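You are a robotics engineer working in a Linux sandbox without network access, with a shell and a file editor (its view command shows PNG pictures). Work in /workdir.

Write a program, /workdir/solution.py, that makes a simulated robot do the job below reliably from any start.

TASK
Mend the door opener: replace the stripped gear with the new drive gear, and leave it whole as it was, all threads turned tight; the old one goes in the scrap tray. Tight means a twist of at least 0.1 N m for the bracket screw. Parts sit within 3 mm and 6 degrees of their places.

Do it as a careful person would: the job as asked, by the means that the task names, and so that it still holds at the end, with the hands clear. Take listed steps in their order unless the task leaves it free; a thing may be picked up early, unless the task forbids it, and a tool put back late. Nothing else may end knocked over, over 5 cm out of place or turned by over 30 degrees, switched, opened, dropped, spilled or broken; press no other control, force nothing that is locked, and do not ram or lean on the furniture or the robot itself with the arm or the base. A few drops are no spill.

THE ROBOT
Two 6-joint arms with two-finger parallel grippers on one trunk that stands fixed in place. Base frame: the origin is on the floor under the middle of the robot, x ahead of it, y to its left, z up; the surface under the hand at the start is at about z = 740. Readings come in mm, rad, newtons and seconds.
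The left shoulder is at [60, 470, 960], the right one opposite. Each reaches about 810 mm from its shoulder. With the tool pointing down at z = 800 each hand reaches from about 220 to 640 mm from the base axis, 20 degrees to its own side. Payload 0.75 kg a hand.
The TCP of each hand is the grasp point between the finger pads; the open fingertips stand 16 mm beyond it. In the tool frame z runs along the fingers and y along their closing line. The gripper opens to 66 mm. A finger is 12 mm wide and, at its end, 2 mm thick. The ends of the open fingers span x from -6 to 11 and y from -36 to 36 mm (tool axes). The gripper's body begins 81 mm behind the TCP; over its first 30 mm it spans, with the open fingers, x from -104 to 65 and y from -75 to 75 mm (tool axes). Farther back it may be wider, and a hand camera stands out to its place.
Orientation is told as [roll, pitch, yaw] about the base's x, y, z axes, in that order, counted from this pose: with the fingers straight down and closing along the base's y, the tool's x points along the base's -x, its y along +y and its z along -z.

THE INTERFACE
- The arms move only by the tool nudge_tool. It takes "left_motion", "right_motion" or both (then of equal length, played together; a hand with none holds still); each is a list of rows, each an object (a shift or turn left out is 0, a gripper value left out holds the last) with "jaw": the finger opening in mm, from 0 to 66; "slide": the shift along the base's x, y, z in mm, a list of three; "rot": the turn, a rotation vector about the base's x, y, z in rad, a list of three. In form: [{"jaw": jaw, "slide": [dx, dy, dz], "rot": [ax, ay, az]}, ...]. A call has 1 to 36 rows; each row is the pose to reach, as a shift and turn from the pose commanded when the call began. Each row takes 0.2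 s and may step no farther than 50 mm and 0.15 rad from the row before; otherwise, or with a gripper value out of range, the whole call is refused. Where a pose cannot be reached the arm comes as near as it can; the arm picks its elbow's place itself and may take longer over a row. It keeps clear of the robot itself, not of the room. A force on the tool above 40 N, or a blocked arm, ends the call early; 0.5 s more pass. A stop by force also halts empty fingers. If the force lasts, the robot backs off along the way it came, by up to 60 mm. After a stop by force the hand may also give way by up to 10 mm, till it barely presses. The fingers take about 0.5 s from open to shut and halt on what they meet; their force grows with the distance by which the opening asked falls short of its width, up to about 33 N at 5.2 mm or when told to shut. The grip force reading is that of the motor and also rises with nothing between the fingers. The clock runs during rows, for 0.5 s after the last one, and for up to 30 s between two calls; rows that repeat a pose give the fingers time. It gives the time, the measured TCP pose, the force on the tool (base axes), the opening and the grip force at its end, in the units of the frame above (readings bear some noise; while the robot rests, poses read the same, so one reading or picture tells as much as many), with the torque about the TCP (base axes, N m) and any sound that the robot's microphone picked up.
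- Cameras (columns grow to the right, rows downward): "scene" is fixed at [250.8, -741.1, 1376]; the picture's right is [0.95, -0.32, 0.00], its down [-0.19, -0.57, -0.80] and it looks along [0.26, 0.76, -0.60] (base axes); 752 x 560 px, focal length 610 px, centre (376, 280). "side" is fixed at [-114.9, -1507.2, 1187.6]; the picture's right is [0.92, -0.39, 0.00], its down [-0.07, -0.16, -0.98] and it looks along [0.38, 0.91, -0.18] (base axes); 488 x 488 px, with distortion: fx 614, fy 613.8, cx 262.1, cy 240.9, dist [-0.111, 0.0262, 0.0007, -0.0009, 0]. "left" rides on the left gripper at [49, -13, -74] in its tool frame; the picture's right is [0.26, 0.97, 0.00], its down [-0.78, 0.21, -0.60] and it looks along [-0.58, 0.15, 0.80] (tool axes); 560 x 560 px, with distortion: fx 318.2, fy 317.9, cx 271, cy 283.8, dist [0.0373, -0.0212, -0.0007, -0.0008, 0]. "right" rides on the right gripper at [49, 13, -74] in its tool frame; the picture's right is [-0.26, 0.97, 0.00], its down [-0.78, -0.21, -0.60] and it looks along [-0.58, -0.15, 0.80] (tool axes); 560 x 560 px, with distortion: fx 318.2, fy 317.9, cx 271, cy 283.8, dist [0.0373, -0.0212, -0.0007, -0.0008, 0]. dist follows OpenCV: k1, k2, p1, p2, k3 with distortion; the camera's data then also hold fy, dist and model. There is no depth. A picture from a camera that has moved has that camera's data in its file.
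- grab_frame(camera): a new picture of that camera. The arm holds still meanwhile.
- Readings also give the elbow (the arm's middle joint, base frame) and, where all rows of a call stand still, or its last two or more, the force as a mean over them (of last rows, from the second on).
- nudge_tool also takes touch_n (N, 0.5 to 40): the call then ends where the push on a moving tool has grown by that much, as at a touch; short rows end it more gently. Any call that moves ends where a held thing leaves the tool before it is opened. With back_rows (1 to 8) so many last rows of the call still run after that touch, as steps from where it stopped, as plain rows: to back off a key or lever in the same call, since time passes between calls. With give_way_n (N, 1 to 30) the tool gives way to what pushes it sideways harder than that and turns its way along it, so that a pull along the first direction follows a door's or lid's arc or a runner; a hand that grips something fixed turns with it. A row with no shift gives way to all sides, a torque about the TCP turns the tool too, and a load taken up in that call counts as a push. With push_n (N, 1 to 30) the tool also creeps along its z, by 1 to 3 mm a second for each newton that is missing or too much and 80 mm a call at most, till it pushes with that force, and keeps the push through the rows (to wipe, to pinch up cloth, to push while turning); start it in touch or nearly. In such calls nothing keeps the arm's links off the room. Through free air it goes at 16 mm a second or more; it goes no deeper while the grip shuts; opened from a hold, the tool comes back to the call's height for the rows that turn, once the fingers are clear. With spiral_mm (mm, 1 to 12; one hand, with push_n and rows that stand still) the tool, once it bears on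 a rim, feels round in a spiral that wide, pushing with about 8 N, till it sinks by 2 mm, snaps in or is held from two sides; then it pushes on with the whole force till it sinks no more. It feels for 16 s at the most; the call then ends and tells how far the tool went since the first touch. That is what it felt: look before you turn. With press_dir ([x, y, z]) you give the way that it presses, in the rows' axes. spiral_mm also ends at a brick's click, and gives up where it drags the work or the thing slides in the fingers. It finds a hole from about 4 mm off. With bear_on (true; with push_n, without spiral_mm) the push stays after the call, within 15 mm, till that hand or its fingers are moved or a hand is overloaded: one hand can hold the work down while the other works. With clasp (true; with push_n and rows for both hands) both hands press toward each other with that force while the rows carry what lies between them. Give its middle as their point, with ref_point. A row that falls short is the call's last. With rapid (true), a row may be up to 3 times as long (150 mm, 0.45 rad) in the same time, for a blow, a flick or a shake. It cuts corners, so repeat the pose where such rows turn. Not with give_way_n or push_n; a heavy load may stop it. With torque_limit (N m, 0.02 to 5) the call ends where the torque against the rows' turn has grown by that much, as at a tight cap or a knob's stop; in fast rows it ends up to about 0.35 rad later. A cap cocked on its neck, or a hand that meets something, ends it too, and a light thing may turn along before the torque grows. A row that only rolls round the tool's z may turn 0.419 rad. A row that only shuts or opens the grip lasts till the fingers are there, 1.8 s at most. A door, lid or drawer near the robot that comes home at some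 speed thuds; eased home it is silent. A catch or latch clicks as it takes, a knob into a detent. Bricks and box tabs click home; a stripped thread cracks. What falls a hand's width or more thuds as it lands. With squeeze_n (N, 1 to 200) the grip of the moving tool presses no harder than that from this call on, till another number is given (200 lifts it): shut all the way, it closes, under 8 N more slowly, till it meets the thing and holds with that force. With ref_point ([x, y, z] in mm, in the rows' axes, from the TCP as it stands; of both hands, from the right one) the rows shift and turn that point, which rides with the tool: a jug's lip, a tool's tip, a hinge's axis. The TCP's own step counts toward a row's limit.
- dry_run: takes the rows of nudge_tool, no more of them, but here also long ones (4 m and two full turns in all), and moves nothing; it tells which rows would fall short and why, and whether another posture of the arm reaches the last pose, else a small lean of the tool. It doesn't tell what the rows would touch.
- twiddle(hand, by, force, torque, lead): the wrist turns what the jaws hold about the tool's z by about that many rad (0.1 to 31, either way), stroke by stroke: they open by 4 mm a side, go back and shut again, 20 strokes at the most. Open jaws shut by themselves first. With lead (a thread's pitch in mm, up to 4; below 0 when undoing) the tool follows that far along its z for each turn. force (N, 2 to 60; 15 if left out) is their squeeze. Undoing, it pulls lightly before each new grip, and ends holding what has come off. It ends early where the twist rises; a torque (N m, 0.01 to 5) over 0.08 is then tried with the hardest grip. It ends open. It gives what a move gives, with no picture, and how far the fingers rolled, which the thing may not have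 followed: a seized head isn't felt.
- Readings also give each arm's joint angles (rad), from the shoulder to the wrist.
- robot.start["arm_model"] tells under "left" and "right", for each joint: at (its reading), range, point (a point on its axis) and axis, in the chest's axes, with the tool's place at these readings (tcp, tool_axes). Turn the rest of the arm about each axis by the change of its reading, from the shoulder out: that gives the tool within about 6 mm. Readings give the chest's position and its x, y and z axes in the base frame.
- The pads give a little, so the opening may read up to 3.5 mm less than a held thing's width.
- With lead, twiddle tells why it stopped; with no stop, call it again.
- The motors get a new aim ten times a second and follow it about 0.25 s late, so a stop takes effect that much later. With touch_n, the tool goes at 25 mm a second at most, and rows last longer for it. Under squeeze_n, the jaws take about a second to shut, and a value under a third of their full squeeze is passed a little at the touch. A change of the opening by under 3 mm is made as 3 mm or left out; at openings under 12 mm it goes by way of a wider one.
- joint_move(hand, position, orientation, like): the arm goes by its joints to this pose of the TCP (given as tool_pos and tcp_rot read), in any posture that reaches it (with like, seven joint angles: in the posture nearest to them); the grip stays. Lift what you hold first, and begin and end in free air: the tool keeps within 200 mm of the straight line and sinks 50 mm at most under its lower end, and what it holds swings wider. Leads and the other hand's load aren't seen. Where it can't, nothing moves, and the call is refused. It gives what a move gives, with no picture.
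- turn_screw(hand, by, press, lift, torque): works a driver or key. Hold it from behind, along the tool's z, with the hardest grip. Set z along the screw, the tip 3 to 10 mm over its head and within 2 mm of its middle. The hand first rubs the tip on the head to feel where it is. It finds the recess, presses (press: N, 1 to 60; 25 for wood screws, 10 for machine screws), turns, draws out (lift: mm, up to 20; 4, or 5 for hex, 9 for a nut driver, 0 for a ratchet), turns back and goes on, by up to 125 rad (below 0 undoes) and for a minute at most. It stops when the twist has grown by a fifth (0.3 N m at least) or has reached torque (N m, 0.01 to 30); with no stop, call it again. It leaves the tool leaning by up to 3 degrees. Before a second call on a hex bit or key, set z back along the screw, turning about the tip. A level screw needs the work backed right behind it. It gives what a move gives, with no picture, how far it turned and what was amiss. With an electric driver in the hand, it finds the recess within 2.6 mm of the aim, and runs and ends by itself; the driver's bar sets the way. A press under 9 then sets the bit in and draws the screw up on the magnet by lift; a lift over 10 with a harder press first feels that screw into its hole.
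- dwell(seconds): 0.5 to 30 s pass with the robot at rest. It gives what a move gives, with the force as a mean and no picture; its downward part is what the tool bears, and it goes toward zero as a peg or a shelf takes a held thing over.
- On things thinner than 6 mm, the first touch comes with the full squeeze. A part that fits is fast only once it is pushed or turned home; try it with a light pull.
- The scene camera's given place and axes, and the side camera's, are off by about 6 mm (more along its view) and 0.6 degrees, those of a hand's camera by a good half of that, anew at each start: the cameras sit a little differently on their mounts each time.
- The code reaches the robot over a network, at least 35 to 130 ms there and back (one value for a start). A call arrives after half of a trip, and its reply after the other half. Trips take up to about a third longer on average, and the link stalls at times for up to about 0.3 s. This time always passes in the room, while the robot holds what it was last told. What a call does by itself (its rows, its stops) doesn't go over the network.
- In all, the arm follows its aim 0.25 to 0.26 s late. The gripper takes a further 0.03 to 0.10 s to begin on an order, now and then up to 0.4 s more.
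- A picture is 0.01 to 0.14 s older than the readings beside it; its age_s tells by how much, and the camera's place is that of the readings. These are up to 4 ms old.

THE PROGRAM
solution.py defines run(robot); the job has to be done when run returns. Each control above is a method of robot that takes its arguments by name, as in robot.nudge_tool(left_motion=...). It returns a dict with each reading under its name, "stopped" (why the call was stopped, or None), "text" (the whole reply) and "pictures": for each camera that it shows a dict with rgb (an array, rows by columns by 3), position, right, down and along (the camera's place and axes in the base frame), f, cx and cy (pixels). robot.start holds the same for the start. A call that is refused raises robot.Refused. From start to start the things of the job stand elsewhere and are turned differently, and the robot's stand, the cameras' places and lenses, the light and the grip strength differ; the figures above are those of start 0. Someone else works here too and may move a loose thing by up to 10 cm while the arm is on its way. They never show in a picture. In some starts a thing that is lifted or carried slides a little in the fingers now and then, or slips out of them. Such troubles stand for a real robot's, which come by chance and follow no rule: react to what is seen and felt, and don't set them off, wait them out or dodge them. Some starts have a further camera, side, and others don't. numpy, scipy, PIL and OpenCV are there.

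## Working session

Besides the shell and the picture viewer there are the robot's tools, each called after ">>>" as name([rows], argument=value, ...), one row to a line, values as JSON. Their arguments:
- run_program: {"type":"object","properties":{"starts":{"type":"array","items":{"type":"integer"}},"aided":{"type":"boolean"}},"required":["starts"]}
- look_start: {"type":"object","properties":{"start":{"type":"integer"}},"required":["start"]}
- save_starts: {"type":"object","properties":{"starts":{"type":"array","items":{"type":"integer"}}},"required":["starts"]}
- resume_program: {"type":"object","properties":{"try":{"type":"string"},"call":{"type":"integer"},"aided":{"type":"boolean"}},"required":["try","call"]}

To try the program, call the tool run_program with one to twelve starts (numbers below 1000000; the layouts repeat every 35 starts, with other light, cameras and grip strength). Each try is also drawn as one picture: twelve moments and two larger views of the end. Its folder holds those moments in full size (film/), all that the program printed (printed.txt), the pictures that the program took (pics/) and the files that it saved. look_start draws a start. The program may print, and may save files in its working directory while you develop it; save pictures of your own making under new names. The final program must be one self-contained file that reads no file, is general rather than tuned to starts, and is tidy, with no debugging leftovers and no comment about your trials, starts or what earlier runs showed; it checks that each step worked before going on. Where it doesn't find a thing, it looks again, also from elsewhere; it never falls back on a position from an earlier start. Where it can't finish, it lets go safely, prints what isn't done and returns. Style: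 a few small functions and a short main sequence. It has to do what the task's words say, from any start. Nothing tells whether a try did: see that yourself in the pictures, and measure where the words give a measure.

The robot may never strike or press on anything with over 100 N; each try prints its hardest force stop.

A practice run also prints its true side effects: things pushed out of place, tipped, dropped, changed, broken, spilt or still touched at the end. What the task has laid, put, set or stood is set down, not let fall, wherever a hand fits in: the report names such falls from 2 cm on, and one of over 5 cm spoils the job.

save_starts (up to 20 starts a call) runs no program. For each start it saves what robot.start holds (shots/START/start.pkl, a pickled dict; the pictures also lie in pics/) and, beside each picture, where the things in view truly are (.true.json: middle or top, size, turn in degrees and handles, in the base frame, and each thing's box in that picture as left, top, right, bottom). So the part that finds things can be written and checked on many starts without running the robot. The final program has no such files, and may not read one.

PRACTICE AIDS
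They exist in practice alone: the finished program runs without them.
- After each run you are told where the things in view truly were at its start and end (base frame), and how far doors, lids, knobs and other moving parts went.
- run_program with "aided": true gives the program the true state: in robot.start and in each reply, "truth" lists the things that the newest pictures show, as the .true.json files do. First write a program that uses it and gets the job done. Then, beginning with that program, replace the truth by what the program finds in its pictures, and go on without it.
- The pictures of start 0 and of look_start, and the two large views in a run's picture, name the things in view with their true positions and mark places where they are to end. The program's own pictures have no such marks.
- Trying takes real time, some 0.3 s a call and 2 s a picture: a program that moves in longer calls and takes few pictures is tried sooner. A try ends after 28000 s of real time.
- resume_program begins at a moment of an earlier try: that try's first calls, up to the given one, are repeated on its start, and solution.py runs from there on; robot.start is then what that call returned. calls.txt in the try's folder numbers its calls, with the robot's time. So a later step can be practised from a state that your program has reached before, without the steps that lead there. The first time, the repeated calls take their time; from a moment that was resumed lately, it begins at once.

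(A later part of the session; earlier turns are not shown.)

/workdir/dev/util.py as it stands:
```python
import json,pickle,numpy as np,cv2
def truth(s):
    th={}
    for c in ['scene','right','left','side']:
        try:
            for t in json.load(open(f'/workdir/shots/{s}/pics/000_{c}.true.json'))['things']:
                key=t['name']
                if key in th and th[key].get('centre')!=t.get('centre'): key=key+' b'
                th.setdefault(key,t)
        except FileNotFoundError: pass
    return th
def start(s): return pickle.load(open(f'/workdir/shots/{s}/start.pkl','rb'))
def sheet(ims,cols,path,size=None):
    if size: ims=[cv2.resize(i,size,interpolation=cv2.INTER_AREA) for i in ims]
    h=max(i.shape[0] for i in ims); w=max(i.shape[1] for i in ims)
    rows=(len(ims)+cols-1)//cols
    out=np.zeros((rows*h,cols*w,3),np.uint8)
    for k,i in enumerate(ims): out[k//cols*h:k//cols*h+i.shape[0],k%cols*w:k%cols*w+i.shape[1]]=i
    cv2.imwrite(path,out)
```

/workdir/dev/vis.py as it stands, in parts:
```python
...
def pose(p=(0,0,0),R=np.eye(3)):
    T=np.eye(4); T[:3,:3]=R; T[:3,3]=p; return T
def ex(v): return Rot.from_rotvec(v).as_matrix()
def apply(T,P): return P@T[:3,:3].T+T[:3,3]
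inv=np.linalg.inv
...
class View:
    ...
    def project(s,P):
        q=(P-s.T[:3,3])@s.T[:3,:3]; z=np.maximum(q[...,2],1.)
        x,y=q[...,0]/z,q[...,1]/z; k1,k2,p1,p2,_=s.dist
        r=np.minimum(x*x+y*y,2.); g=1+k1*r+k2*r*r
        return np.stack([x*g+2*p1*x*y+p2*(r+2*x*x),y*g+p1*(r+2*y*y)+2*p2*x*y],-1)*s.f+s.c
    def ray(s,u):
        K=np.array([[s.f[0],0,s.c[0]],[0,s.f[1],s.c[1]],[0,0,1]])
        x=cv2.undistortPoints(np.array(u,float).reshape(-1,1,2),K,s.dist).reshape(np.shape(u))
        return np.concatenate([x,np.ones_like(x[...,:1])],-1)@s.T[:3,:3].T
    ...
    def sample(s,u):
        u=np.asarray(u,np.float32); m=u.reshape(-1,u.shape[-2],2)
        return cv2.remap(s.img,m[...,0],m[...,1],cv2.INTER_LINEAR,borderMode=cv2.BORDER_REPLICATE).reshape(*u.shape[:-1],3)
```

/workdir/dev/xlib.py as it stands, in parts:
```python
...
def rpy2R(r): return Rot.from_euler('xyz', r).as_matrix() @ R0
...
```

View /workdir/dev/a.png

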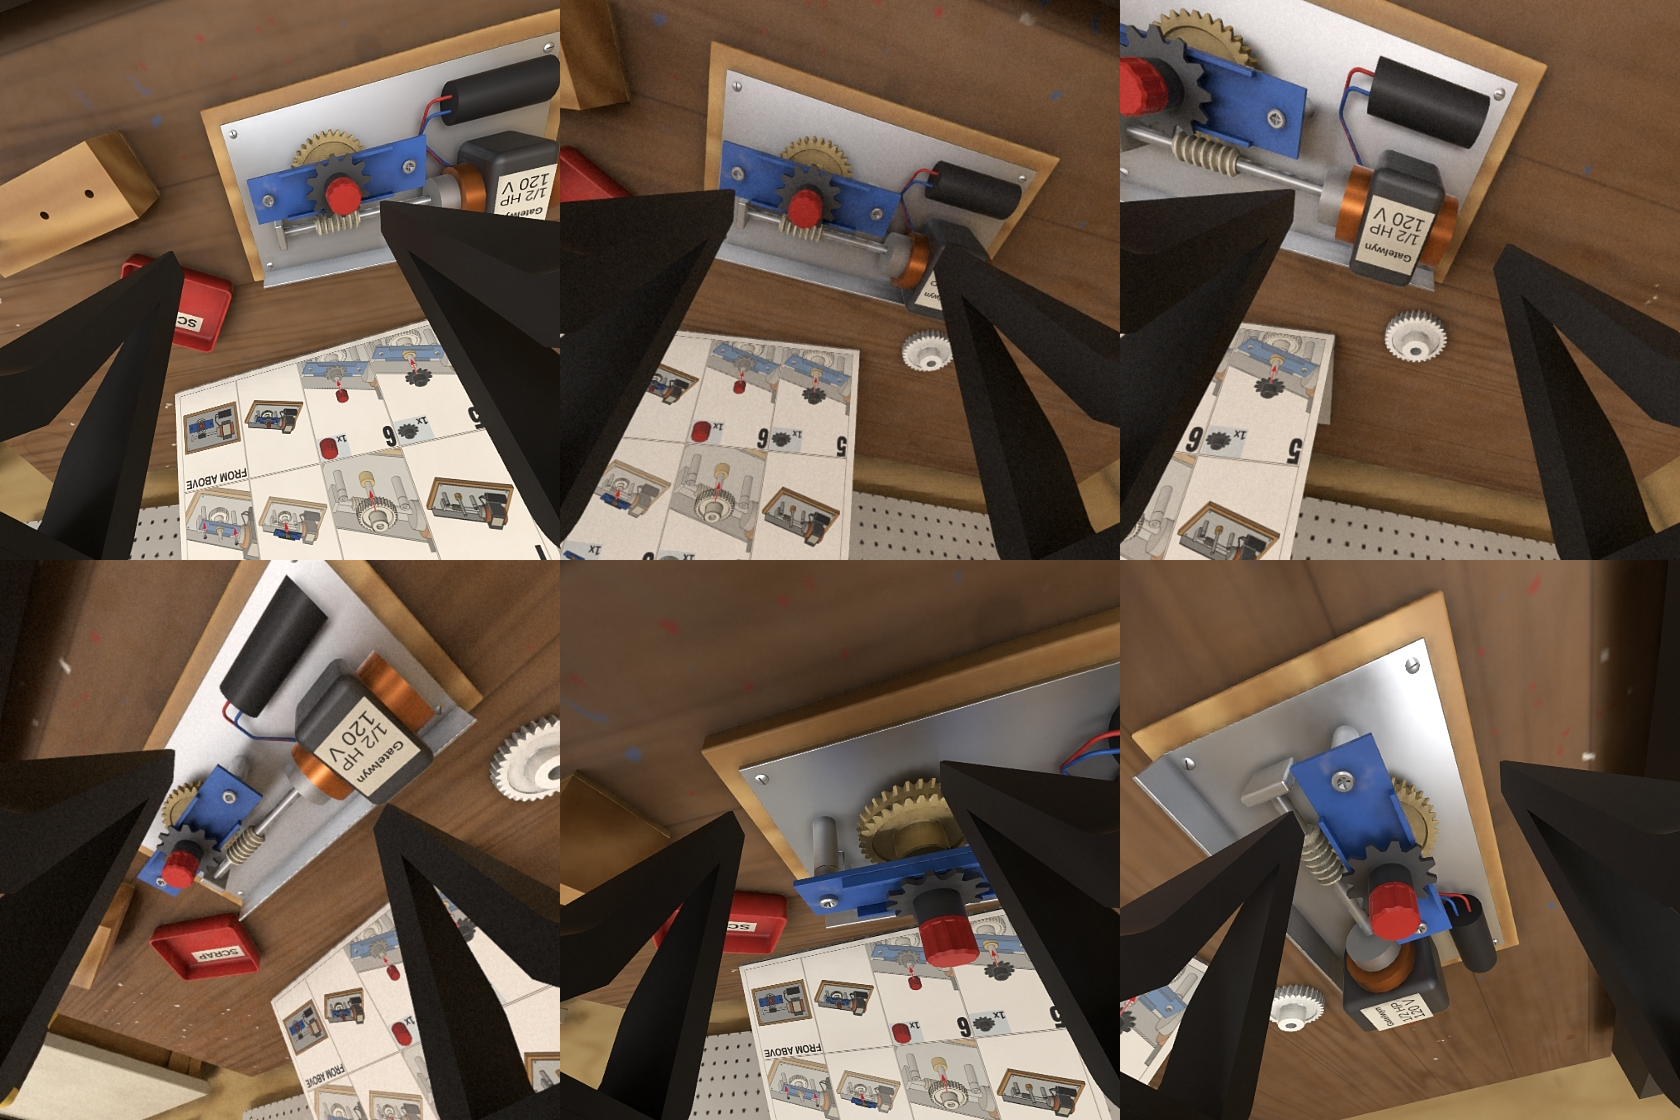

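```bash
cd /workdir/dev; cat >> vis.py <<'E'

# an edge table: one row a sample: point(3), tangent(3), outward(3), cue(3), drop
def line(a,b,out,cue,drop=0.,step=5.):
    a,b=np.array(a,float),np.array(b,float); L=np.linalg.norm(b-a); n=max(2,int(L/step))
    P=a+np.outer((np.arange(n)+.5)/n,b-a)
    return np.hstack([P,np.tile(np.r_[(b-a)/L,out,cue,drop],(n,1))])
def ring(x,y,z,r,cue,drop=0.,n=24):
    a=np.arange(n)*2*np.pi/n; o=np.stack([np.cos(a),np.sin(a),0*a],1)
    return np.hstack([o*r+[x,y,z],o[:,[1,0,2]]*[-1,1,0],o,np.tile(np.r_[cue,drop],(n,1))])
def rect(x0,x1,y0,y1,z,cue,drop=0.,step=5.):
    return np.vstack([line((x0,y0,z),(x0,y1,z),(-1,0,0),cue,drop,step),line((x1,y0,z),(x1,y1,z),(1,0,0),cue,drop,step),
                      line((x0,y0,z),(x1,y0,z),(0,-1,0),cue,drop,step),line((x0,y1,z),(x1,y1,z),(0,1,0),cue,drop,step)])
def lay(view,E,T):
    """Outline points (in the thing's frame), their pixels and outward normals."""
    eye=apply(inv(T),view.T[:3,3]); P=E[:,:3].copy()
    P[:,2]-=E[:,12]*(np.sum((eye-P)*E[:,6:9],1)>0)
    u=view.project(apply(T,P)); t=view.project(apply(T,P+E[:,3:6]*.1))-u; o=view.project(apply(T,P+E[:,6:9]*.1))-u
    n=t[:,::-1]*[1,-1]; n/=np.linalg.norm(n,axis=1,keepdims=True)+1e-9
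    n*=np.sign(np.sum(n*o,1))[:,None]
    return P,u,n
def inside(view,u,m=3):
    h,w=view.rgb.shape[:2]
    ok=(u[...,0]>m)&(u[...,0]<w-1-m)&(u[...,1]>m)&(u[...,1]<h-1-m)
    if getattr(view,'mask',None) is not None:
        ok&=view.mask[np.clip(u[...,1],0,h-1).astype(int),np.clip(u[...,0],0,w-1).astype(int)]==0
    return ok
def match(view,E,u,n,reach,least=8):
    d=np.arange(-reach-2,reach+2.01,.5); t=n[:,::-1]*[1,-1]
    line=u[:,None]+d[:,None]*n[:,None]
    c=sum(np.einsum('ndk,nk->nd',view.sample(line+k*t[:,None]),E[:,9:12]) for k in (-1.5,0,1.5))/3
    s=c[:,:-6]-c[:,6:]; d=d[3:-3]
    s*=inside(view,line[:,3:-3])
    k=np.argmax(s*np.exp(-.5*(d/reach)**2*.7),1); i=np.arange(len(k))
    for _ in range(3):
        k=np.clip(k,1,len(d)-2); k=k+(s[i,k+1]>s[i,k])-(s[i,k-1]>np.maximum(s[i,k],s[i,k+1]))
    ok=(k>0)&(k<len(d)-1); k=np.clip(k,1,len(d)-2)
    a,b,c=s[i,k-1],s[i,k],s[i,k+1]
    ok&=(b>least)&(a>0)&(c>0)&(b>=a)&(b>=c)
    return d[k]+.25*(a-c)/np.minimum(a-2*b+c,-1e-6),ok*np.minimum(b/(3*least),1)
def fit(view,E,T0,pivot,sigma,reaches=(12,8,5,3,2,2),T=None,least=8):
    T=T0 if T is None else T; sigma=np.array(sigma,float); pivot=np.array(pivot,float)
    local=apply(inv(T0),pivot)
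    for reach in reaches:
        P,u,n=lay(view,E,T); vis=inside(view,u)
        if vis.sum()<5: return T,0.,np.eye(6)*1e6
        P,u,n=P[vis],u[vis],n[vis]
        off,w=match(view,E[vis],u,n,reach,least); goal=u+off[:,None]*n
        for scale in (reach/2,reach/3,reach/4):
            X=apply(T,P); c=apply(T,local); u=view.project(X); r=np.sum((goal-u)*n,1)
            g=np.stack([np.sum((view.project(X+e*.1)-u)*n,1)*10 for e in np.eye(3)],1)
            J=np.hstack([g,np.cross(X-c,g)]); W=w/(1+(r/max(scale,.6))**2)**2
            x=np.r_[c-pivot,Rot.from_matrix(T[:3,:3]@T0[:3,:3].T).as_rotvec()]
            H=J.T@(J*W[:,None])*.5+np.diag(sigma**-2)
            dx=np.linalg.solve(H,J.T@(W*r)*.5-x*sigma**-2)
            T=pose(c+dx[:3],ex(dx[3:]))@pose(-c)@T
    good=(w>0)&(abs(r)<1.2)
    return T,good.sum()/len(good),inv(H)
def sweep(view,E,T,span,step=3):
    """Turn the thing about the camera to where its outline agrees best with the picture."""
    P,u,n=lay(view,E,T); g=np.arange(-span,span+1,step)
    shift=np.stack(np.meshgrid(g,g),-1).reshape(-1,1,2); at=u+shift
    s=np.einsum('snk,nk->sn',view.sample(at-5*n)-view.sample(at+5*n),E[:,9:12])
    score=(np.clip(s,-15,40)*inside(view,at)).sum(1)
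    best=shift[np.argmax(score),0]
    mid=u[inside(view,u)].mean(0)
    a,b=view.ray(mid),view.ray(mid+best); w=np.cross(a,b)/np.linalg.norm(a)/np.linalg.norm(b)
    return pose(view.T[:3,3],ex(w))@pose(-view.T[:3,3])@T
def draw(view,ETs,f=2,colours=((0,255,0),(255,0,255),(0,255,255),(255,255,0))):
    im=cv2.resize(view.rgb[...,::-1].astype(np.uint8),None,fx=f,fy=f,interpolation=cv2.INTER_CUBIC)
    for (E,T),col in zip(ETs,colours*5):
        P,u,n=lay(view,E,T)
        for p in u[inside(view,u)]: cv2.circle(im,tuple(np.round(((p+.5)*f-.5)*16).astype(int)),14,col,-1,cv2.LINE_AA,4)
    return im
def loadpics(run,cams=('left','right')):
    import pickle,glob
    log=pickle.load(open(glob.glob(f'/workdir/runs/{run}*/log.pkl')[0],'rb')); out=[]; last=None
    for i,(n,kw,r) in enumerate(log):
        if 'left_tool_pos' in r: last=r
        if n=='grab_frame' and kw['camera'] in cams: out.append((i,kw['camera'],r['pictures'][kw['camera']],last))
    return log,out
E
cat > ba1.py <<'E'
from util import *
from vis import *
from xlib import rpy2R
from scipy.optimize import least_squares
np.set_printoptions(precision=2,suppress=True,linewidth=200)
BLUE=np.array((-1,0,1.));WARM=-BLUE;RED=np.array((1,-1,0.));WOOD=np.array((.8,.4,-.7))
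G=dict(px0=-60,px1=105,py0=-90,py1=210,pz=756,pd=2,bx0=-75,bx1=120,by0=-105,by1=225,bz=754,wz=790,kz=815,kd=3,kw=20,kl=72,sr=5.2,sz=818,cr=11.5)
def model(g):
    pl=np.vstack([line((g['px0'],g['py0'],g['pz']),(g['px0'],g['py1'],g['pz']),(-1,0,0),BLUE,2,5),
      line((g['px0'],g['py0'],g['pz']),(g['px1'],g['py0'],g['pz']),(0,-1,0),BLUE,2,4.1),
      line((g['px0'],g['py1'],g['pz']),(g['px1'],g['py1'],g['pz']),(0,1,0),BLUE,2,4.1),
      line((g['px1'],g['py0'],g['wz']),(g['px1'],g['py1'],g['wz']),(1,0,0),BLUE,0,5)])
    base=rect(g['bx0'],g['bx1'],g['by0'],g['by1'],g['bz'],WOOD,0,6.2)
    br=[]
    for sy in (-1,1):
        br.append(line((-g['kw'],sy*g['kl'],g['kz']),(g['kw'],sy*g['kl'],g['kz']),(0,sy,0),BLUE,g['kz']-812,2.1))
        for sx in (-1,1): br.append(line((sx*g['kw'],sy*44,g['kz']),(sx*g['kw'],sy*70,g['kz']),(sx,0,0),BLUE,g['kz']-812,2.1))
        br.append(ring(0,sy*58,g['sz'],g['sr'],WARM,0,12))
    cap=ring(0,0,859,g['cr'],RED,17)
    return np.vstack([pl,base,*br,cap])
def tool(last,h): return pose(last[h+'_tool_pos'],rpy2R(last[h+'_tcp_rot']))
def darkmask(v):
    m=(v.img.max(2)<62).astype(np.uint8); m[:150]=0
    m=cv2.morphologyEx(m,cv2.MORPH_OPEN,np.ones((5,5)))
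    return cv2.dilate(m,np.ones((9,9)))
if __name__=='__main__':
    data=[]
    for run,c in (('003',(400,-40)),('005_start13',(350,60)),('005_start24',(400,-40))):
        log,pics=loadpics(run)
        for i,h,pic,last in pics:
            Tt=tool(last,h)
            if np.hypot(*(Tt[:2,3]-c))>150: continue
            v=View(pic); v.mask=darkmask(v); T0=pose((*c,0)); E=model(G)
            T=sweep(v,E,T0,48)
            T,q,C=fit(v,E,T0,Tt[:3,3],[10]*3+[.06]*3,(16,12,8,6,4,3),T)
            data.append([run,i,h,v,T0,T,Tt,last,q])
    for it in range(4):
        E=model(G); obs=[]
        for d in data:
            v,T0,T,Tt=d[3:7]
            d[5],d[8],C=fit(v,E,T0,Tt[:3,3],[10]*3+[.06]*3,(6,4,3,3),T)
            P,u,n=lay(v,E,d[5]); off,w=match(v,E,u,n,4); ok=(w>0)&inside(v,u)
            obs.append((ok,u+off[:,None]*n,n,w))
        keys=[k for k in G if k not in ('kw','kl','pd','kd')]
        # Schur-style elimination of the poses
        H=np.zeros((len(keys),)*2); b=np.zeros(len(keys)); rr=[]
        Es=[]
        for k in keys:
            g=dict(G); g[k]+=.01; Es.append(model(g))
        for d,(ok,goal,n,w) in zip(data,obs):
            if d[8]<.3: continue
            v,T=d[3],d[5]; P,u,_=lay(v,E,T); r=np.sum((goal-u)*n,1); X=apply(T,P)
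            A=np.stack([np.sum((lay(v,e,T)[1]-u)*n,1)*100 if len(e)==len(E) else 0*r for e in Es],1); A[abs(A)>20]=0
            g=np.stack([np.sum((v.project(X+e*.1)-u)*n,1)*10 for e in np.eye(3)],1); J=np.hstack([g,np.cross(X-X.mean(0),g)])
            W=np.sqrt(ok*w/(1+(r/1.)**2)**2)[:,None]; A=A*W; J=J*W; r_=r*W[:,0]; rr+=list(r[ok])
            Q=np.linalg.qr(J)[0]; A=A-Q@(Q.T@A); r_=r_-Q@(Q.T@r_)
            H+=A.T@A; b+=A.T@r_
        dx=np.linalg.solve(H+np.eye(len(keys))*.01,b)
        for k,x in zip(keys,dx): G[k]+=x*1.5
        print({k:round(float(x),2) for k,x in G.items()},np.median(abs(np.array(rr))))
    for d in data:
        D=inv(d[5])@d[6]; c=d[4][:3,3]
        print(d[0],d[1],d[2],round(d[8],2),'dpos',D[:3,3]+c-d[6][:3,3],'drot',np.degrees(Rot.from_matrix(d[5][:3,:3].T).as_rotvec()))
    sheet([draw(d[3],[(model(G),d[5])],1) for d in data[::4][:12]],4,'a.png')
E
python3 ba1.py
```

```text
{'px0': -60.25, 'px1': 105.37, 'py0': -90.0, 'py1': 206.94, 'pz': 758.2, 'pd': 2.0, 'bx0': -75.44, 'bx1': 119.69, 'by0': -105.16, 'by1': 223.36, 'bz': 752.58, 'wz': 788.37, 'kz': 815.26, 'kd': 3.0, 'kw': 20.0, 'kl': 72.0, 'sr': 5.37, 'sz': 817.99, 'cr': 11.46} 0.3163351102500116
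{'px0': -60.28, 'px1': 105.32, 'py0': -90.0, 'py1': 205.92, 'pz': 757.99, 'pd': 2.0, 'bx0': -75.56, 'bx1': 118.99, 'by0': -105.27, 'by1': 221.85, 'bz': 752.82, 'wz': 788.2, 'kz': 815.27, 'kd': 3.0, 'kw': 20.0, 'kl': 72.0, 'sr': 5.39, 'sz': 818.01, 'cr': 11.43} 0.17951851607670102
{'px0': -60.3, 'px1': 105.23, 'py0': -90.05, 'py1': 205.14, 'pz': 757.95, 'pd': 2.0, 'bx0': -75.55, 'bx1': 118.95, 'by0': -105.26, 'by1': 221.06, 'bz': 752.74, 'wz': 788.33, 'kz': 815.29, 'kd': 3.0, 'kw': 20.0, 'kl': 72.0, 'sr': 5.39, 'sz': 818.05, 'cr': 11.42} 0.1545508455214648
{'px0': -60.31, 'px1': 105.12, 'py0': -90.03, 'py1': 204.25, 'pz': 758.0, 'pd': 2.0, 'bx0': -75.57, 'bx1': 118.86, 'by0': -105.26, 'by1': 219.98, 'bz': 752.81, 'wz': 788.5, 'kz': 815.34, 'kd': 3.0, 'kw': 20.0, 'kl': 72.0, 'sr': 5.39, 'sz': 818.08, 'cr': 11.42} 0.1514933375970467
003 3 right 0.86 dpos [ 1.03 -9.73  7.15] drot [-1.88  2.04 -1.75]
003 8 right 0.84 dpos [ 1.17 -9.12  7.01] drot [-1.93  2.09 -1.84]
003 11 right 0.78 dpos [ 0.45 -9.01  6.77] drot [-1.96  1.94 -1.9 ]
003 14 right 0.79 dpos [  2.51 -10.64   7.15] drot [-1.94  2.09 -1.85]
003 17 right 0.48 dpos [5.67 7.5  6.98] drot [-1.82  2.22 -1.87]
003 20 right 0.67 dpos [ 6.62 -1.94  6.53] drot [-1.97  1.92 -1.76]
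003 23 right 0.78 dpos [ 4.72 -4.39  7.14] drot [-2.07  1.94 -1.59]
003 26 right 0.79 dpos [ 4.68 -4.58  6.86] drot [-2.06  1.98 -1.67]
003 29 right 0.83 dpos [ 5.27 -5.25  7.22] drot [-1.67  2.02 -1.84]
003 31 right 0.76 dpos [ 4.89 -4.37  6.76] drot [-1.99  1.95 -1.69]
003 33 right 0.77 dpos [ 4.77 -4.59  6.78] drot [-1.94  1.9  -1.71]
003 35 right 0.76 dpos [ 4.89 -4.23  6.53] drot [-2.1   1.94 -1.62]
005_start13 3 right 0.86 dpos [-2.1  -4.63  1.22] drot [0.86 4.3  0.81]
005_start13 5 right 0.89 dpos [-4.25 -4.41  1.44] drot [ 0.97  4.52 -0.99]
005_start13 7 right 0.82 dpos [-2.27 -6.1   1.25] drot [ 0.94  4.31 -1.14]
005_start13 9 right 0.82 dpos [ 0.83 -7.36  0.84] drot [ 1.42  4.18 -1.62]
005_start13 11 right 0.85 dpos [-2.12 -6.91  0.47] drot [ 1.24  4.23 -1.68]
005_start13 13 right 0.88 dpos [-3.29 -4.53  0.54] drot [ 1.31  4.28 -1.65]
005_start13 15 right 0.85 dpos [-3.   -1.67  0.98] drot [ 1.53  4.47 -1.44]
005_start13 17 right 0.84 dpos [-1.37 -0.11  0.3 ] drot [ 1.56  4.16 -1.17]
005_start13 19 right 0.9 dpos [ 0.67 -0.89 -0.22] drot [ 1.39  4.14 -0.29]
005_start13 21 right 0.86 dpos [-0.93 -1.73  0.6 ] drot [ 1.39  4.87 -0.95]
005_start13 23 right 0.81 dpos [-2.99 -8.2  -4.7 ] drot [-0.23  4.38 -2.88]
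005_start13 46 left 0.81 dpos [-5.64 -8.22 -0.91] drot [-2.65  1.27  1.06]
005_start13 48 left 0.73 dpos [-4.66 -8.13 -0.6 ] drot [-2.48  1.29  1.81]
005_start13 50 left 0.72 dpos [-5.85 -7.98 -0.11] drot [-2.53  0.99  2.09]
005_start13 52 left 0.76 dpos [-6.77 -5.84 -0.92] drot [-2.73  0.93  2.07]
005_start13 54 left 0.77 dpos [-5.09 -7.18 -1.04] drot [-2.61  0.86  2.07]
005_start13 56 left 0.52 dpos [-2.75 11.07 -0.99] drot [-2.55  0.98  2.02]
005_start13 58 left 0.69 dpos [-1.68 -5.48 -1.12] drot [-2.66  1.05  1.99]
005_start13 60 left 0.79 dpos [-2.33 -4.75 -1.42] drot [-1.75  1.    1.43]
005_start13 62 left 0.79 dpos [ -1.78 -11.12   3.66] drot [-1.02  0.32  1.56]
005_start13 64 left 0.79 dpos [ -2.71 -12.7    3.2 ] drot [-0.63  0.46  1.7 ]
005_start13 66 left 0.6 dpos [-7.9  -6.2   5.78] drot [-2.05 -0.26  1.73]
005_start24 3 right 0.78 dpos [ 0.12 -4.38  1.58] drot [ 3.06  0.93 -0.53]
005_start24 5 right 0.84 dpos [1.39 2.36 0.3 ] drot [ 1.4   1.27 -1.38]
005_start24 7 right 0.86 dpos [0.97 3.66 0.42] drot [ 1.55  1.1  -1.48]
005_start24 9 right 0.82 dpos [-1.    4.62 -0.16] drot [ 1.59  1.01 -1.58]
005_start24 11 right 0.86 dpos [ 1.27  2.97 -0.2 ] drot [ 1.62  1.04 -1.63]
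005_start24 13 right 0.86 dpos [ 2.31  0.37 -0.04] drot [ 1.68  1.   -1.6 ]
005_start24 15 right 0.84 dpos [ 1.49 -1.83 -0.27] drot [ 1.83  1.21 -1.58]
005_start24 17 right 0.84 dpos [-1.7  -3.14 -0.24] drot [ 1.91  1.01 -1.39]
005_start24 19 right 0.93 dpos [-3.83 -2.96 -0.54] drot [ 2.03  1.08 -1.09]
005_start24 21 right 0.83 dpos [ 0.4  -3.33 -0.54] drot [ 1.99  1.75 -1.49]
005_start24 23 right 0.76 dpos [-0.06 -0.68 -0.01] drot [ 1.15  1.85 -1.76]
005_start24 46 left 0.76 dpos [ -7.92   8.74 -15.9 ] drot [ 8.09 -2.51  1.28]
005_start24 48 left 0.72 dpos [ 4.23 -3.41 12.12] drot [ 4.   -5.71 -1.89]
005_start24 50 left 0.64 dpos [2.66 3.72 4.67] drot [ 5.25 -4.57 -2.13]
005_start24 52 left 0.74 dpos [4.77 4.04 5.36] drot [ 5.44 -4.63 -1.88]
005_start24 54 left 0.51 dpos [2.02 5.67 3.72] drot [ 3.36 -4.26 -1.62]
005_start24 56 left 0.16 dpos [ 19.01 -25.15  -0.6 ] drot [-1.36 -0.42 -7.23]
005_start24 58 left 0.48 dpos [1.33 7.65 2.37] drot [-0.94 -3.88 -0.26]
005_start24 60 left 0.53 dpos [2.95 6.93 4.46] drot [-1.84 -4.41  1.42]
005_start24 62 left 0.54 dpos [-9.45  5.37 22.27] drot [ 4.2  -7.45 -1.4 ]
005_start24 64 left 0.76 dpos [ 0.88 -2.1   9.63] drot [ 7.97 -4.07 -2.39]
005_start24 66 left 0.59 dpos [4.57 5.92 6.34] drot [ 5.98 -4.04 -2.06]
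```

View /workdir/dev/a.png

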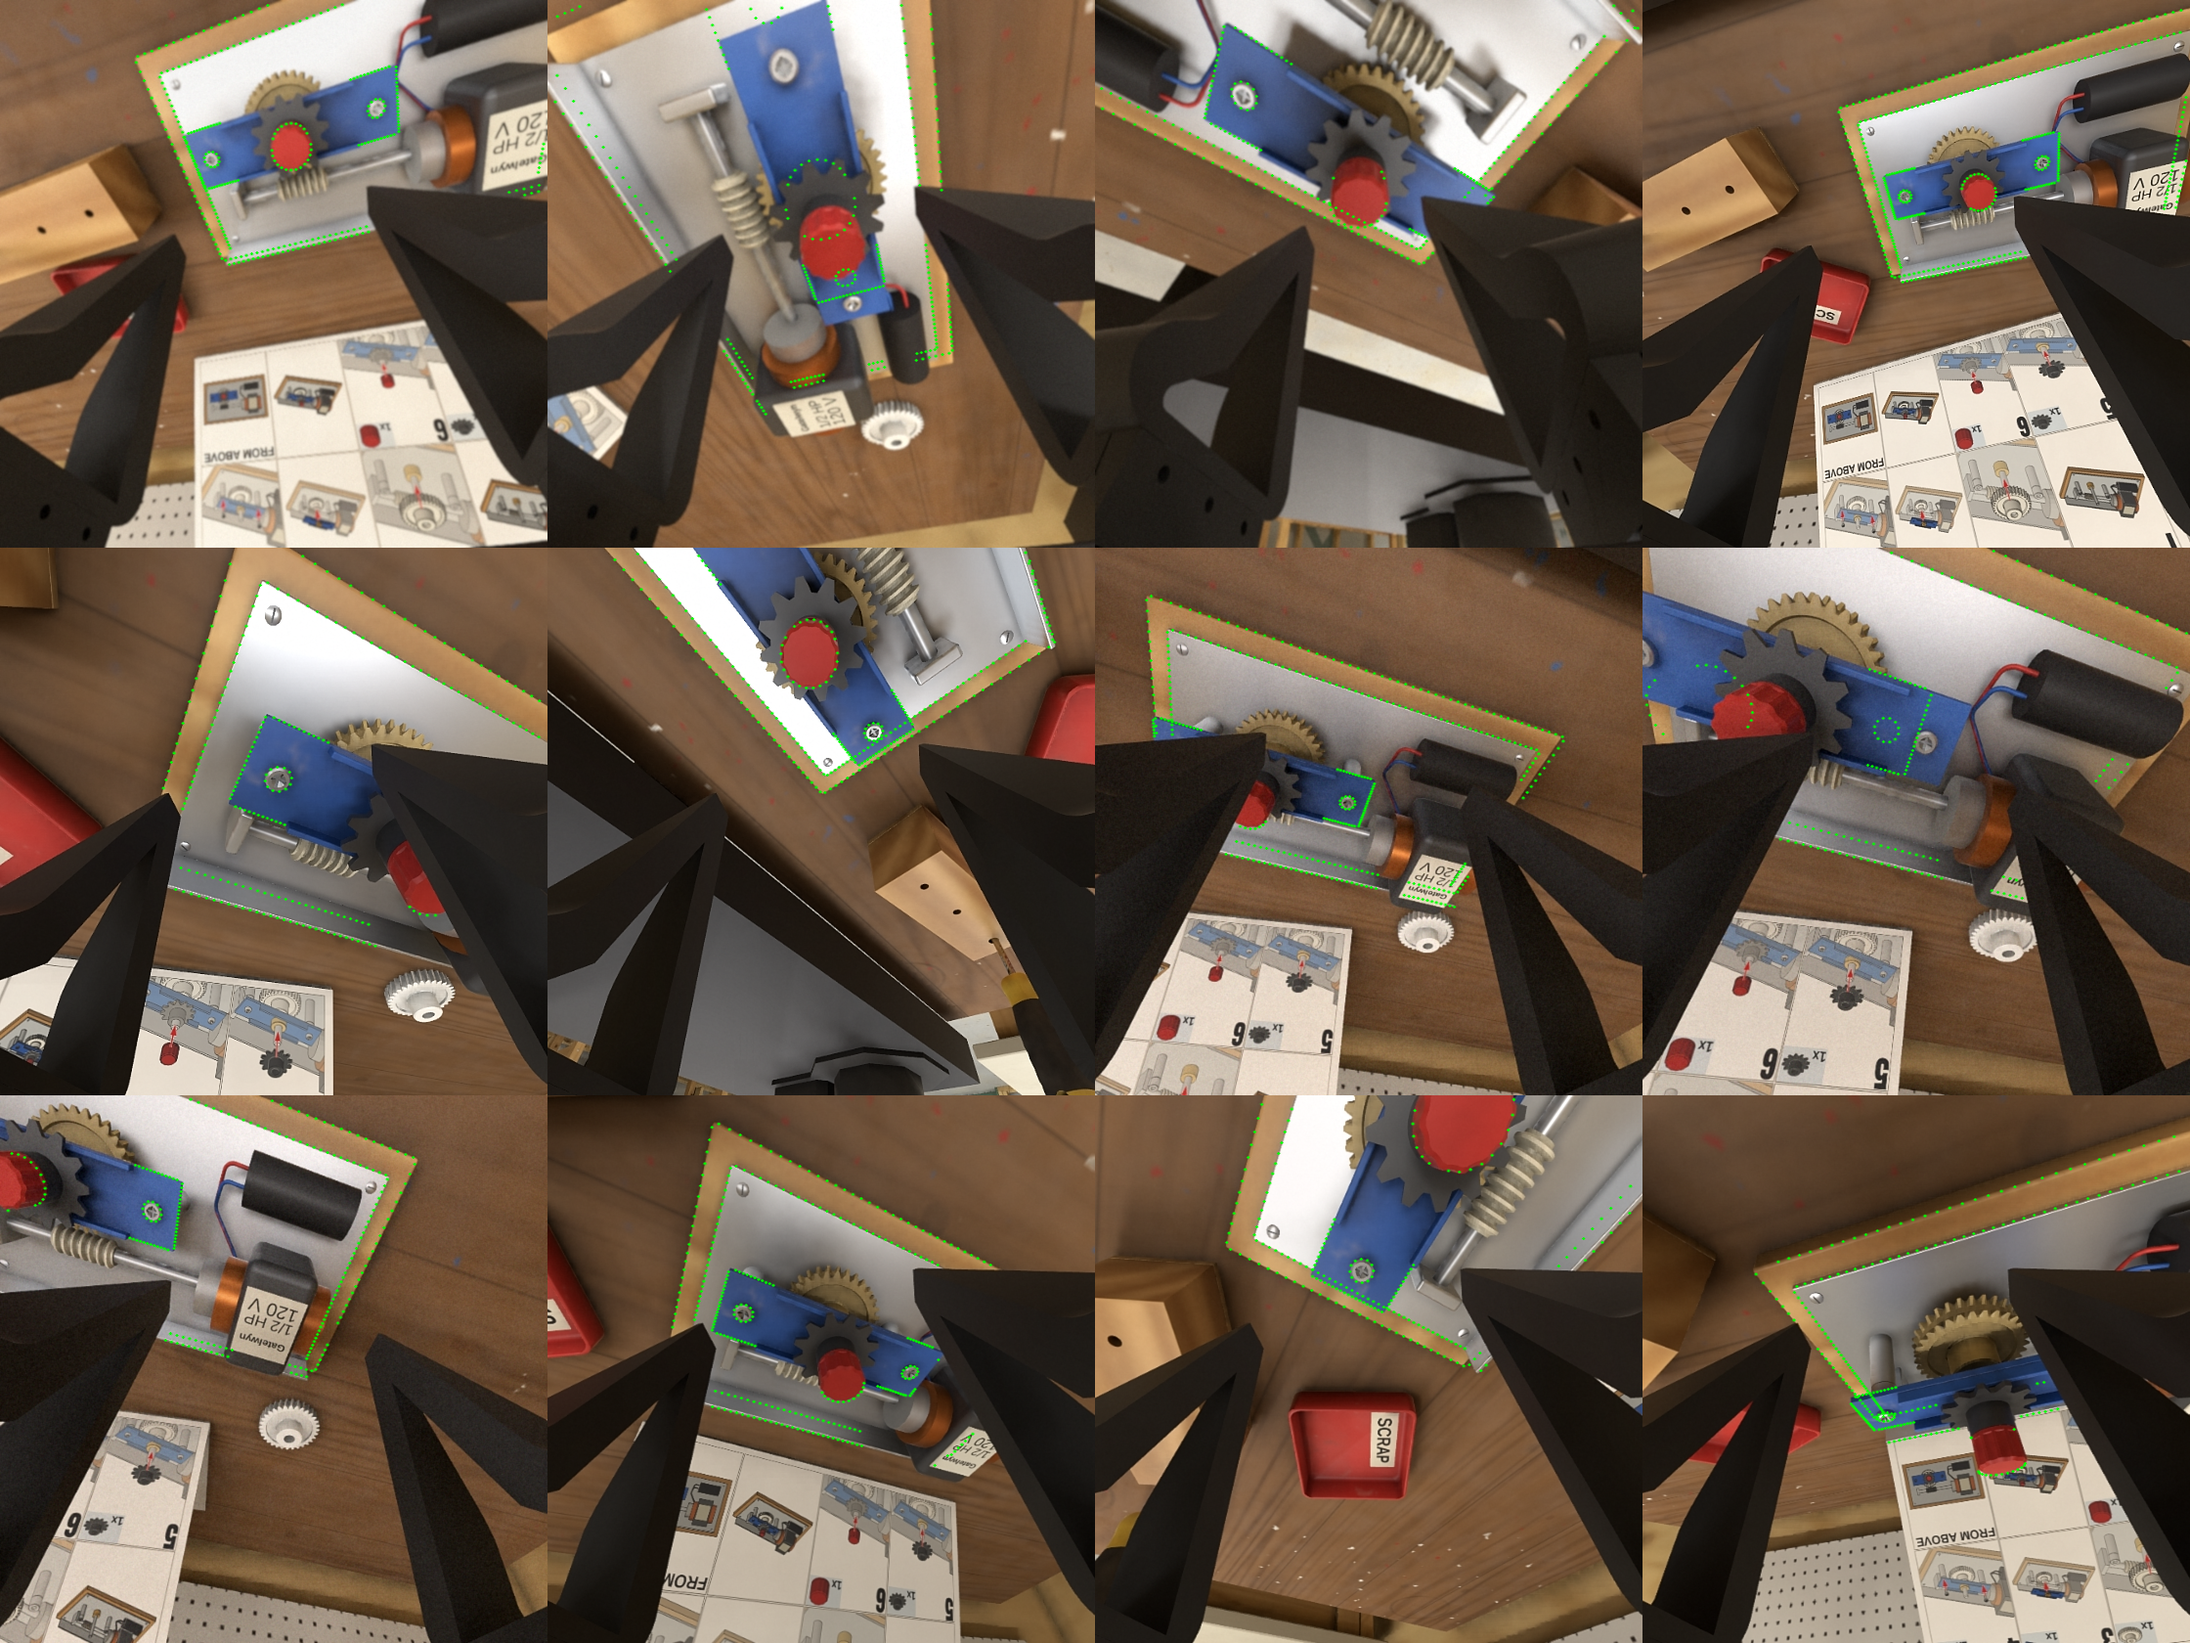

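```bash
cd /workdir/dev; sed -i "s/^G=dict.*/G=dict(px0=-60.3,px1=105,py0=-90,py1=200,pz=758,pd=2,bx0=-75.5,bx1=119,by0=-105.3,by1=215,bz=753,wz=788.5,kz=815.3,kd=3,kw=20,kl=72,sr=5.4,sz=818,cr=11.4)/" ba1.py
python3 - <<'E'
import re
s=open('/workdir/dev/vis.py').read()
s=s.replace("""    score=(np.clip(s,-15,40)*inside(view,at)).sum(1)
""","""    crowd=((n@n.T)**8*inside(view,u)).sum(1)+10
    score=(np.clip(s,-15,40)*inside(view,at)/crowd).sum(1)
""")
open('/workdir/dev/vis.py','w').write(s)
E
cat >> ba1.py <<'E'
    import pickle
    pickle.dump([(d[0],d[1],d[2],d[4],d[5],d[6],d[7]['%s_joint angles'%d[2]],d[8],d[3].T) for d in data],open('fits.pkl','wb'))
    # triangulate hand-marked points
    byid={(d[0],d[1]):d for d in data}
    def tri(obs):
        A=np.zeros((3,3));b=np.zeros(3)
        for k,u in obs:
            d=byid[('005_start13',k)]; Ti=inv(d[5]); o=apply(Ti,d[3].T[:3,3]); r=Ti[:3,:3]@d[3].ray(u); r/=np.linalg.norm(r)
            M=np.eye(3)-np.outer(r,r); A+=M; b+=M@o
        return np.linalg.solve(A,b)
    print('label',tri([(64,(268,192)),(66,(325,184))]),tri([(64,(317,208)),(66,(358,152))]),tri([(64,(242,262)),(66,(377,230))]),tri([(64,(291,277)),(66,(417,195))]))
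    print('cap',tri([(64,(259,58)),(66,(328,55))]),tri([(64,(367,97)),(66,(287,17))]))
E
python3 ba1.py
```

```text
{'px0': -60.25, 'px1': 105.15, 'py0': -90.0, 'py1': 200.59, 'pz': 758.14, 'pd': 2.0, 'bx0': -75.47, 'bx1': 118.98, 'by0': -105.17, 'by1': 215.92, 'bz': 752.97, 'wz': 788.47, 'kz': 815.36, 'kd': 3.0, 'kw': 20.0, 'kl': 72.0, 'sr': 5.39, 'sz': 818.11, 'cr': 11.42} 0.15613346520063046
{'px0': -60.31, 'px1': 105.19, 'py0': -90.13, 'py1': 200.88, 'pz': 757.94, 'pd': 2.0, 'bx0': -75.54, 'bx1': 119.06, 'by0': -105.37, 'by1': 216.18, 'bz': 752.8, 'wz': 788.5, 'kz': 815.43, 'kd': 3.0, 'kw': 20.0, 'kl': 72.0, 'sr': 5.39, 'sz': 818.15, 'cr': 11.43} 0.1412591010877548
{'px0': -60.32, 'px1': 105.16, 'py0': -90.15, 'py1': 200.98, 'pz': 757.99, 'pd': 2.0, 'bx0': -75.56, 'bx1': 119.06, 'by0': -105.38, 'by1': 216.3, 'bz': 752.82, 'wz': 788.63, 'kz': 815.49, 'kd': 3.0, 'kw': 20.0, 'kl': 72.0, 'sr': 5.39, 'sz': 818.22, 'cr': 11.45} 0.1393784717924364
{'px0': -60.33, 'px1': 105.13, 'py0': -90.16, 'py1': 201.03, 'pz': 758.04, 'pd': 2.0, 'bx0': -75.58, 'bx1': 119.05, 'by0': -105.4, 'by1': 216.35, 'bz': 752.87, 'wz': 788.76, 'kz': 815.57, 'kd': 3.0, 'kw': 20.0, 'kl': 72.0, 'sr': 5.39, 'sz': 818.29, 'cr': 11.47} 0.1393618640750286
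003 3 right 0.84 dpos [ 1.06 -9.6   7.33] drot [-1.92  2.05 -1.75]
003 8 right 0.86 dpos [ 1.21 -9.04  7.21] drot [-1.96  2.1  -1.85]
003 11 right 0.77 dpos [ 0.44 -8.97  6.98] drot [-1.98  1.93 -1.9 ]
003 14 right 0.8 dpos [  2.49 -10.58   7.39] drot [-1.98  2.08 -1.85]
003 17 right 0.74 dpos [  5.32 -10.72   7.2 ] drot [-1.93  2.07 -1.85]
003 20 right 0.64 dpos [  6.47 -17.98   6.69] drot [-1.92  1.86 -1.77]
003 23 right 0.8 dpos [ 4.67 -4.37  7.34] drot [-2.08  1.91 -1.59]
003 26 right 0.8 dpos [ 4.62 -4.53  7.04] drot [-2.08  1.95 -1.66]
003 29 right 0.79 dpos [ 4.91 -5.03  7.27] drot [-1.76  1.92 -1.81]
003 31 right 0.76 dpos [ 4.76 -4.36  6.92] drot [-2.   1.9 -1.7]
003 33 right 0.77 dpos [ 4.66 -4.46  6.9 ] drot [-2.    1.87 -1.7 ]
003 35 right 0.76 dpos [ 4.81 -4.23  6.7 ] drot [-2.1   1.91 -1.63]
005_start13 3 right 0.84 dpos [-2.68 -5.11  1.69] drot [0.97 4.18 0.82]
005_start13 5 right 0.9 dpos [-4.4  -4.28  1.68] drot [ 0.92  4.49 -1.  ]
005_start13 7 right 0.84 dpos [-2.3  -5.8   1.48] drot [ 0.8   4.31 -1.18]
005_start13 9 right 0.85 dpos [ 0.85 -6.9   0.92] drot [ 1.09  4.17 -1.56]
005_start13 11 right 0.86 dpos [-2.17 -6.92  0.73] drot [ 1.2   4.21 -1.68]
005_start13 13 right 0.88 dpos [-3.34 -4.48  0.78] drot [ 1.25  4.25 -1.64]
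005_start13 15 right 0.86 dpos [-3.09 -1.57  1.2 ] drot [ 1.46  4.42 -1.41]
005_start13 17 right 0.85 dpos [-1.4  -0.06  0.45] drot [ 1.51  4.14 -1.15]
005_start13 19 right 0.91 dpos [ 0.62 -0.82 -0.12] drot [ 1.34  4.13 -0.28]
005_start13 21 right 0.86 dpos [-1.07 -1.62  0.8 ] drot [ 1.35  4.82 -0.95]
005_start13 23 right 0.81 dpos [-3.09 -8.24 -4.78] drot [-0.25  4.27 -2.88]
005_start13 46 left 0.89 dpos [-5.69 -8.21 -0.63] drot [-2.66  1.27  1.05]
005_start13 48 left 0.79 dpos [-4.78 -7.85 -0.61] drot [-2.57  1.25  1.78]
005_start13 50 left 0.77 dpos [-5.72 -7.82  0.04] drot [-2.62  1.05  2.07]
005_start13 52 left 0.77 dpos [-6.83 -5.79 -0.68] drot [-2.73  0.91  2.07]
005_start13 54 left 0.77 dpos [-5.17 -7.23 -0.76] drot [-2.57  0.82  2.06]
005_start13 56 left 0.76 dpos [-2.87 -6.85 -0.92] drot [-2.67  0.92  2.06]
005_start13 58 left 0.72 dpos [-1.66 -5.4  -0.94] drot [-2.73  1.06  2.  ]
005_start13 60 left 0.83 dpos [-2.42 -3.38 -0.98] drot [-2.82  0.94  1.8 ]
005_start13 62 left 0.81 dpos [-1.37 -6.22  1.06] drot [-2.95  0.58  1.76]
005_start13 64 left 0.84 dpos [-3.03 -6.63  0.85] drot [-3.13  0.47  1.8 ]
005_start13 66 left 0.75 dpos [-6.02 -6.66  0.53] drot [-2.96  0.43  1.81]
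005_start24 3 right 0.88 dpos [1.52 0.63 0.14] drot [ 1.83  1.22 -0.63]
005_start24 5 right 0.84 dpos [1.27 2.38 0.54] drot [ 1.38  1.25 -1.38]
005_start24 7 right 0.86 dpos [0.91 3.75 0.7 ] drot [ 1.5   1.08 -1.49]
005_start24 9 right 0.86 dpos [-1.04  4.58  0.11] drot [ 1.56  0.99 -1.58]
005_start24 11 right 0.87 dpos [1.22 2.99 0.08] drot [ 1.57  1.01 -1.63]
005_start24 13 right 0.86 dpos [2.26 0.41 0.2 ] drot [ 1.63  0.98 -1.59]
005_start24 15 right 0.85 dpos [ 1.43 -1.79 -0.08] drot [ 1.79  1.17 -1.55]
005_start24 17 right 0.84 dpos [-1.72 -3.06 -0.07] drot [ 1.85  1.   -1.38]
005_start24 19 right 0.94 dpos [-3.87 -2.91 -0.41] drot [ 1.99  1.06 -1.09]
005_start24 21 right 0.84 dpos [ 0.26 -3.26 -0.32] drot [ 1.97  1.7  -1.48]
005_start24 23 right 0.77 dpos [-0.2  -0.73 -0.1 ] drot [ 1.14  1.73 -1.76]
005_start24 46 left 0.83 dpos [ -8.     8.59 -15.35] drot [ 8.15 -2.51  1.28]
005_start24 48 left 0.81 dpos [ 4.05 -3.49 12.38] drot [ 4.03 -5.74 -1.88]
005_start24 50 left 0.74 dpos [2.58 3.53 5.26] drot [ 5.37 -4.57 -2.12]
005_start24 52 left 0.74 dpos [4.75 4.09 5.57] drot [ 5.44 -4.63 -1.88]
005_start24 54 left 0.7 dpos [1.1  2.92 5.77] drot [ 5.6  -4.64 -1.76]
005_start24 56 left 0.73 dpos [-0.44  0.5   5.77] drot [ 5.54 -4.56 -1.86]
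005_start24 58 left 0.72 dpos [ 0.05 -2.55  5.31] drot [ 5.59 -4.53 -1.51]
005_start24 60 left 0.77 dpos [ 3.   -4.43  4.62] drot [ 5.66 -4.45 -1.44]
005_start24 62 left 0.5 dpos [-6.55 10.19 18.65] drot [ 2.36 -6.63 -1.01]
005_start24 64 left 0.78 dpos [1.32 3.85 6.27] drot [ 5.6  -3.95 -2.32]
005_start24 66 left 0.78 dpos [4.61 4.43 6.81] drot [ 6.22 -4.03 -2.06]
label [ 22.52 133.6  823.65] [ 14.84 162.14 850.46] [ 78.25 130.66 818.59] [ 65.23 165.3  841.63]
cap [ -61.18  167.67 1435.59] [-46.15 180.62 774.29]
```

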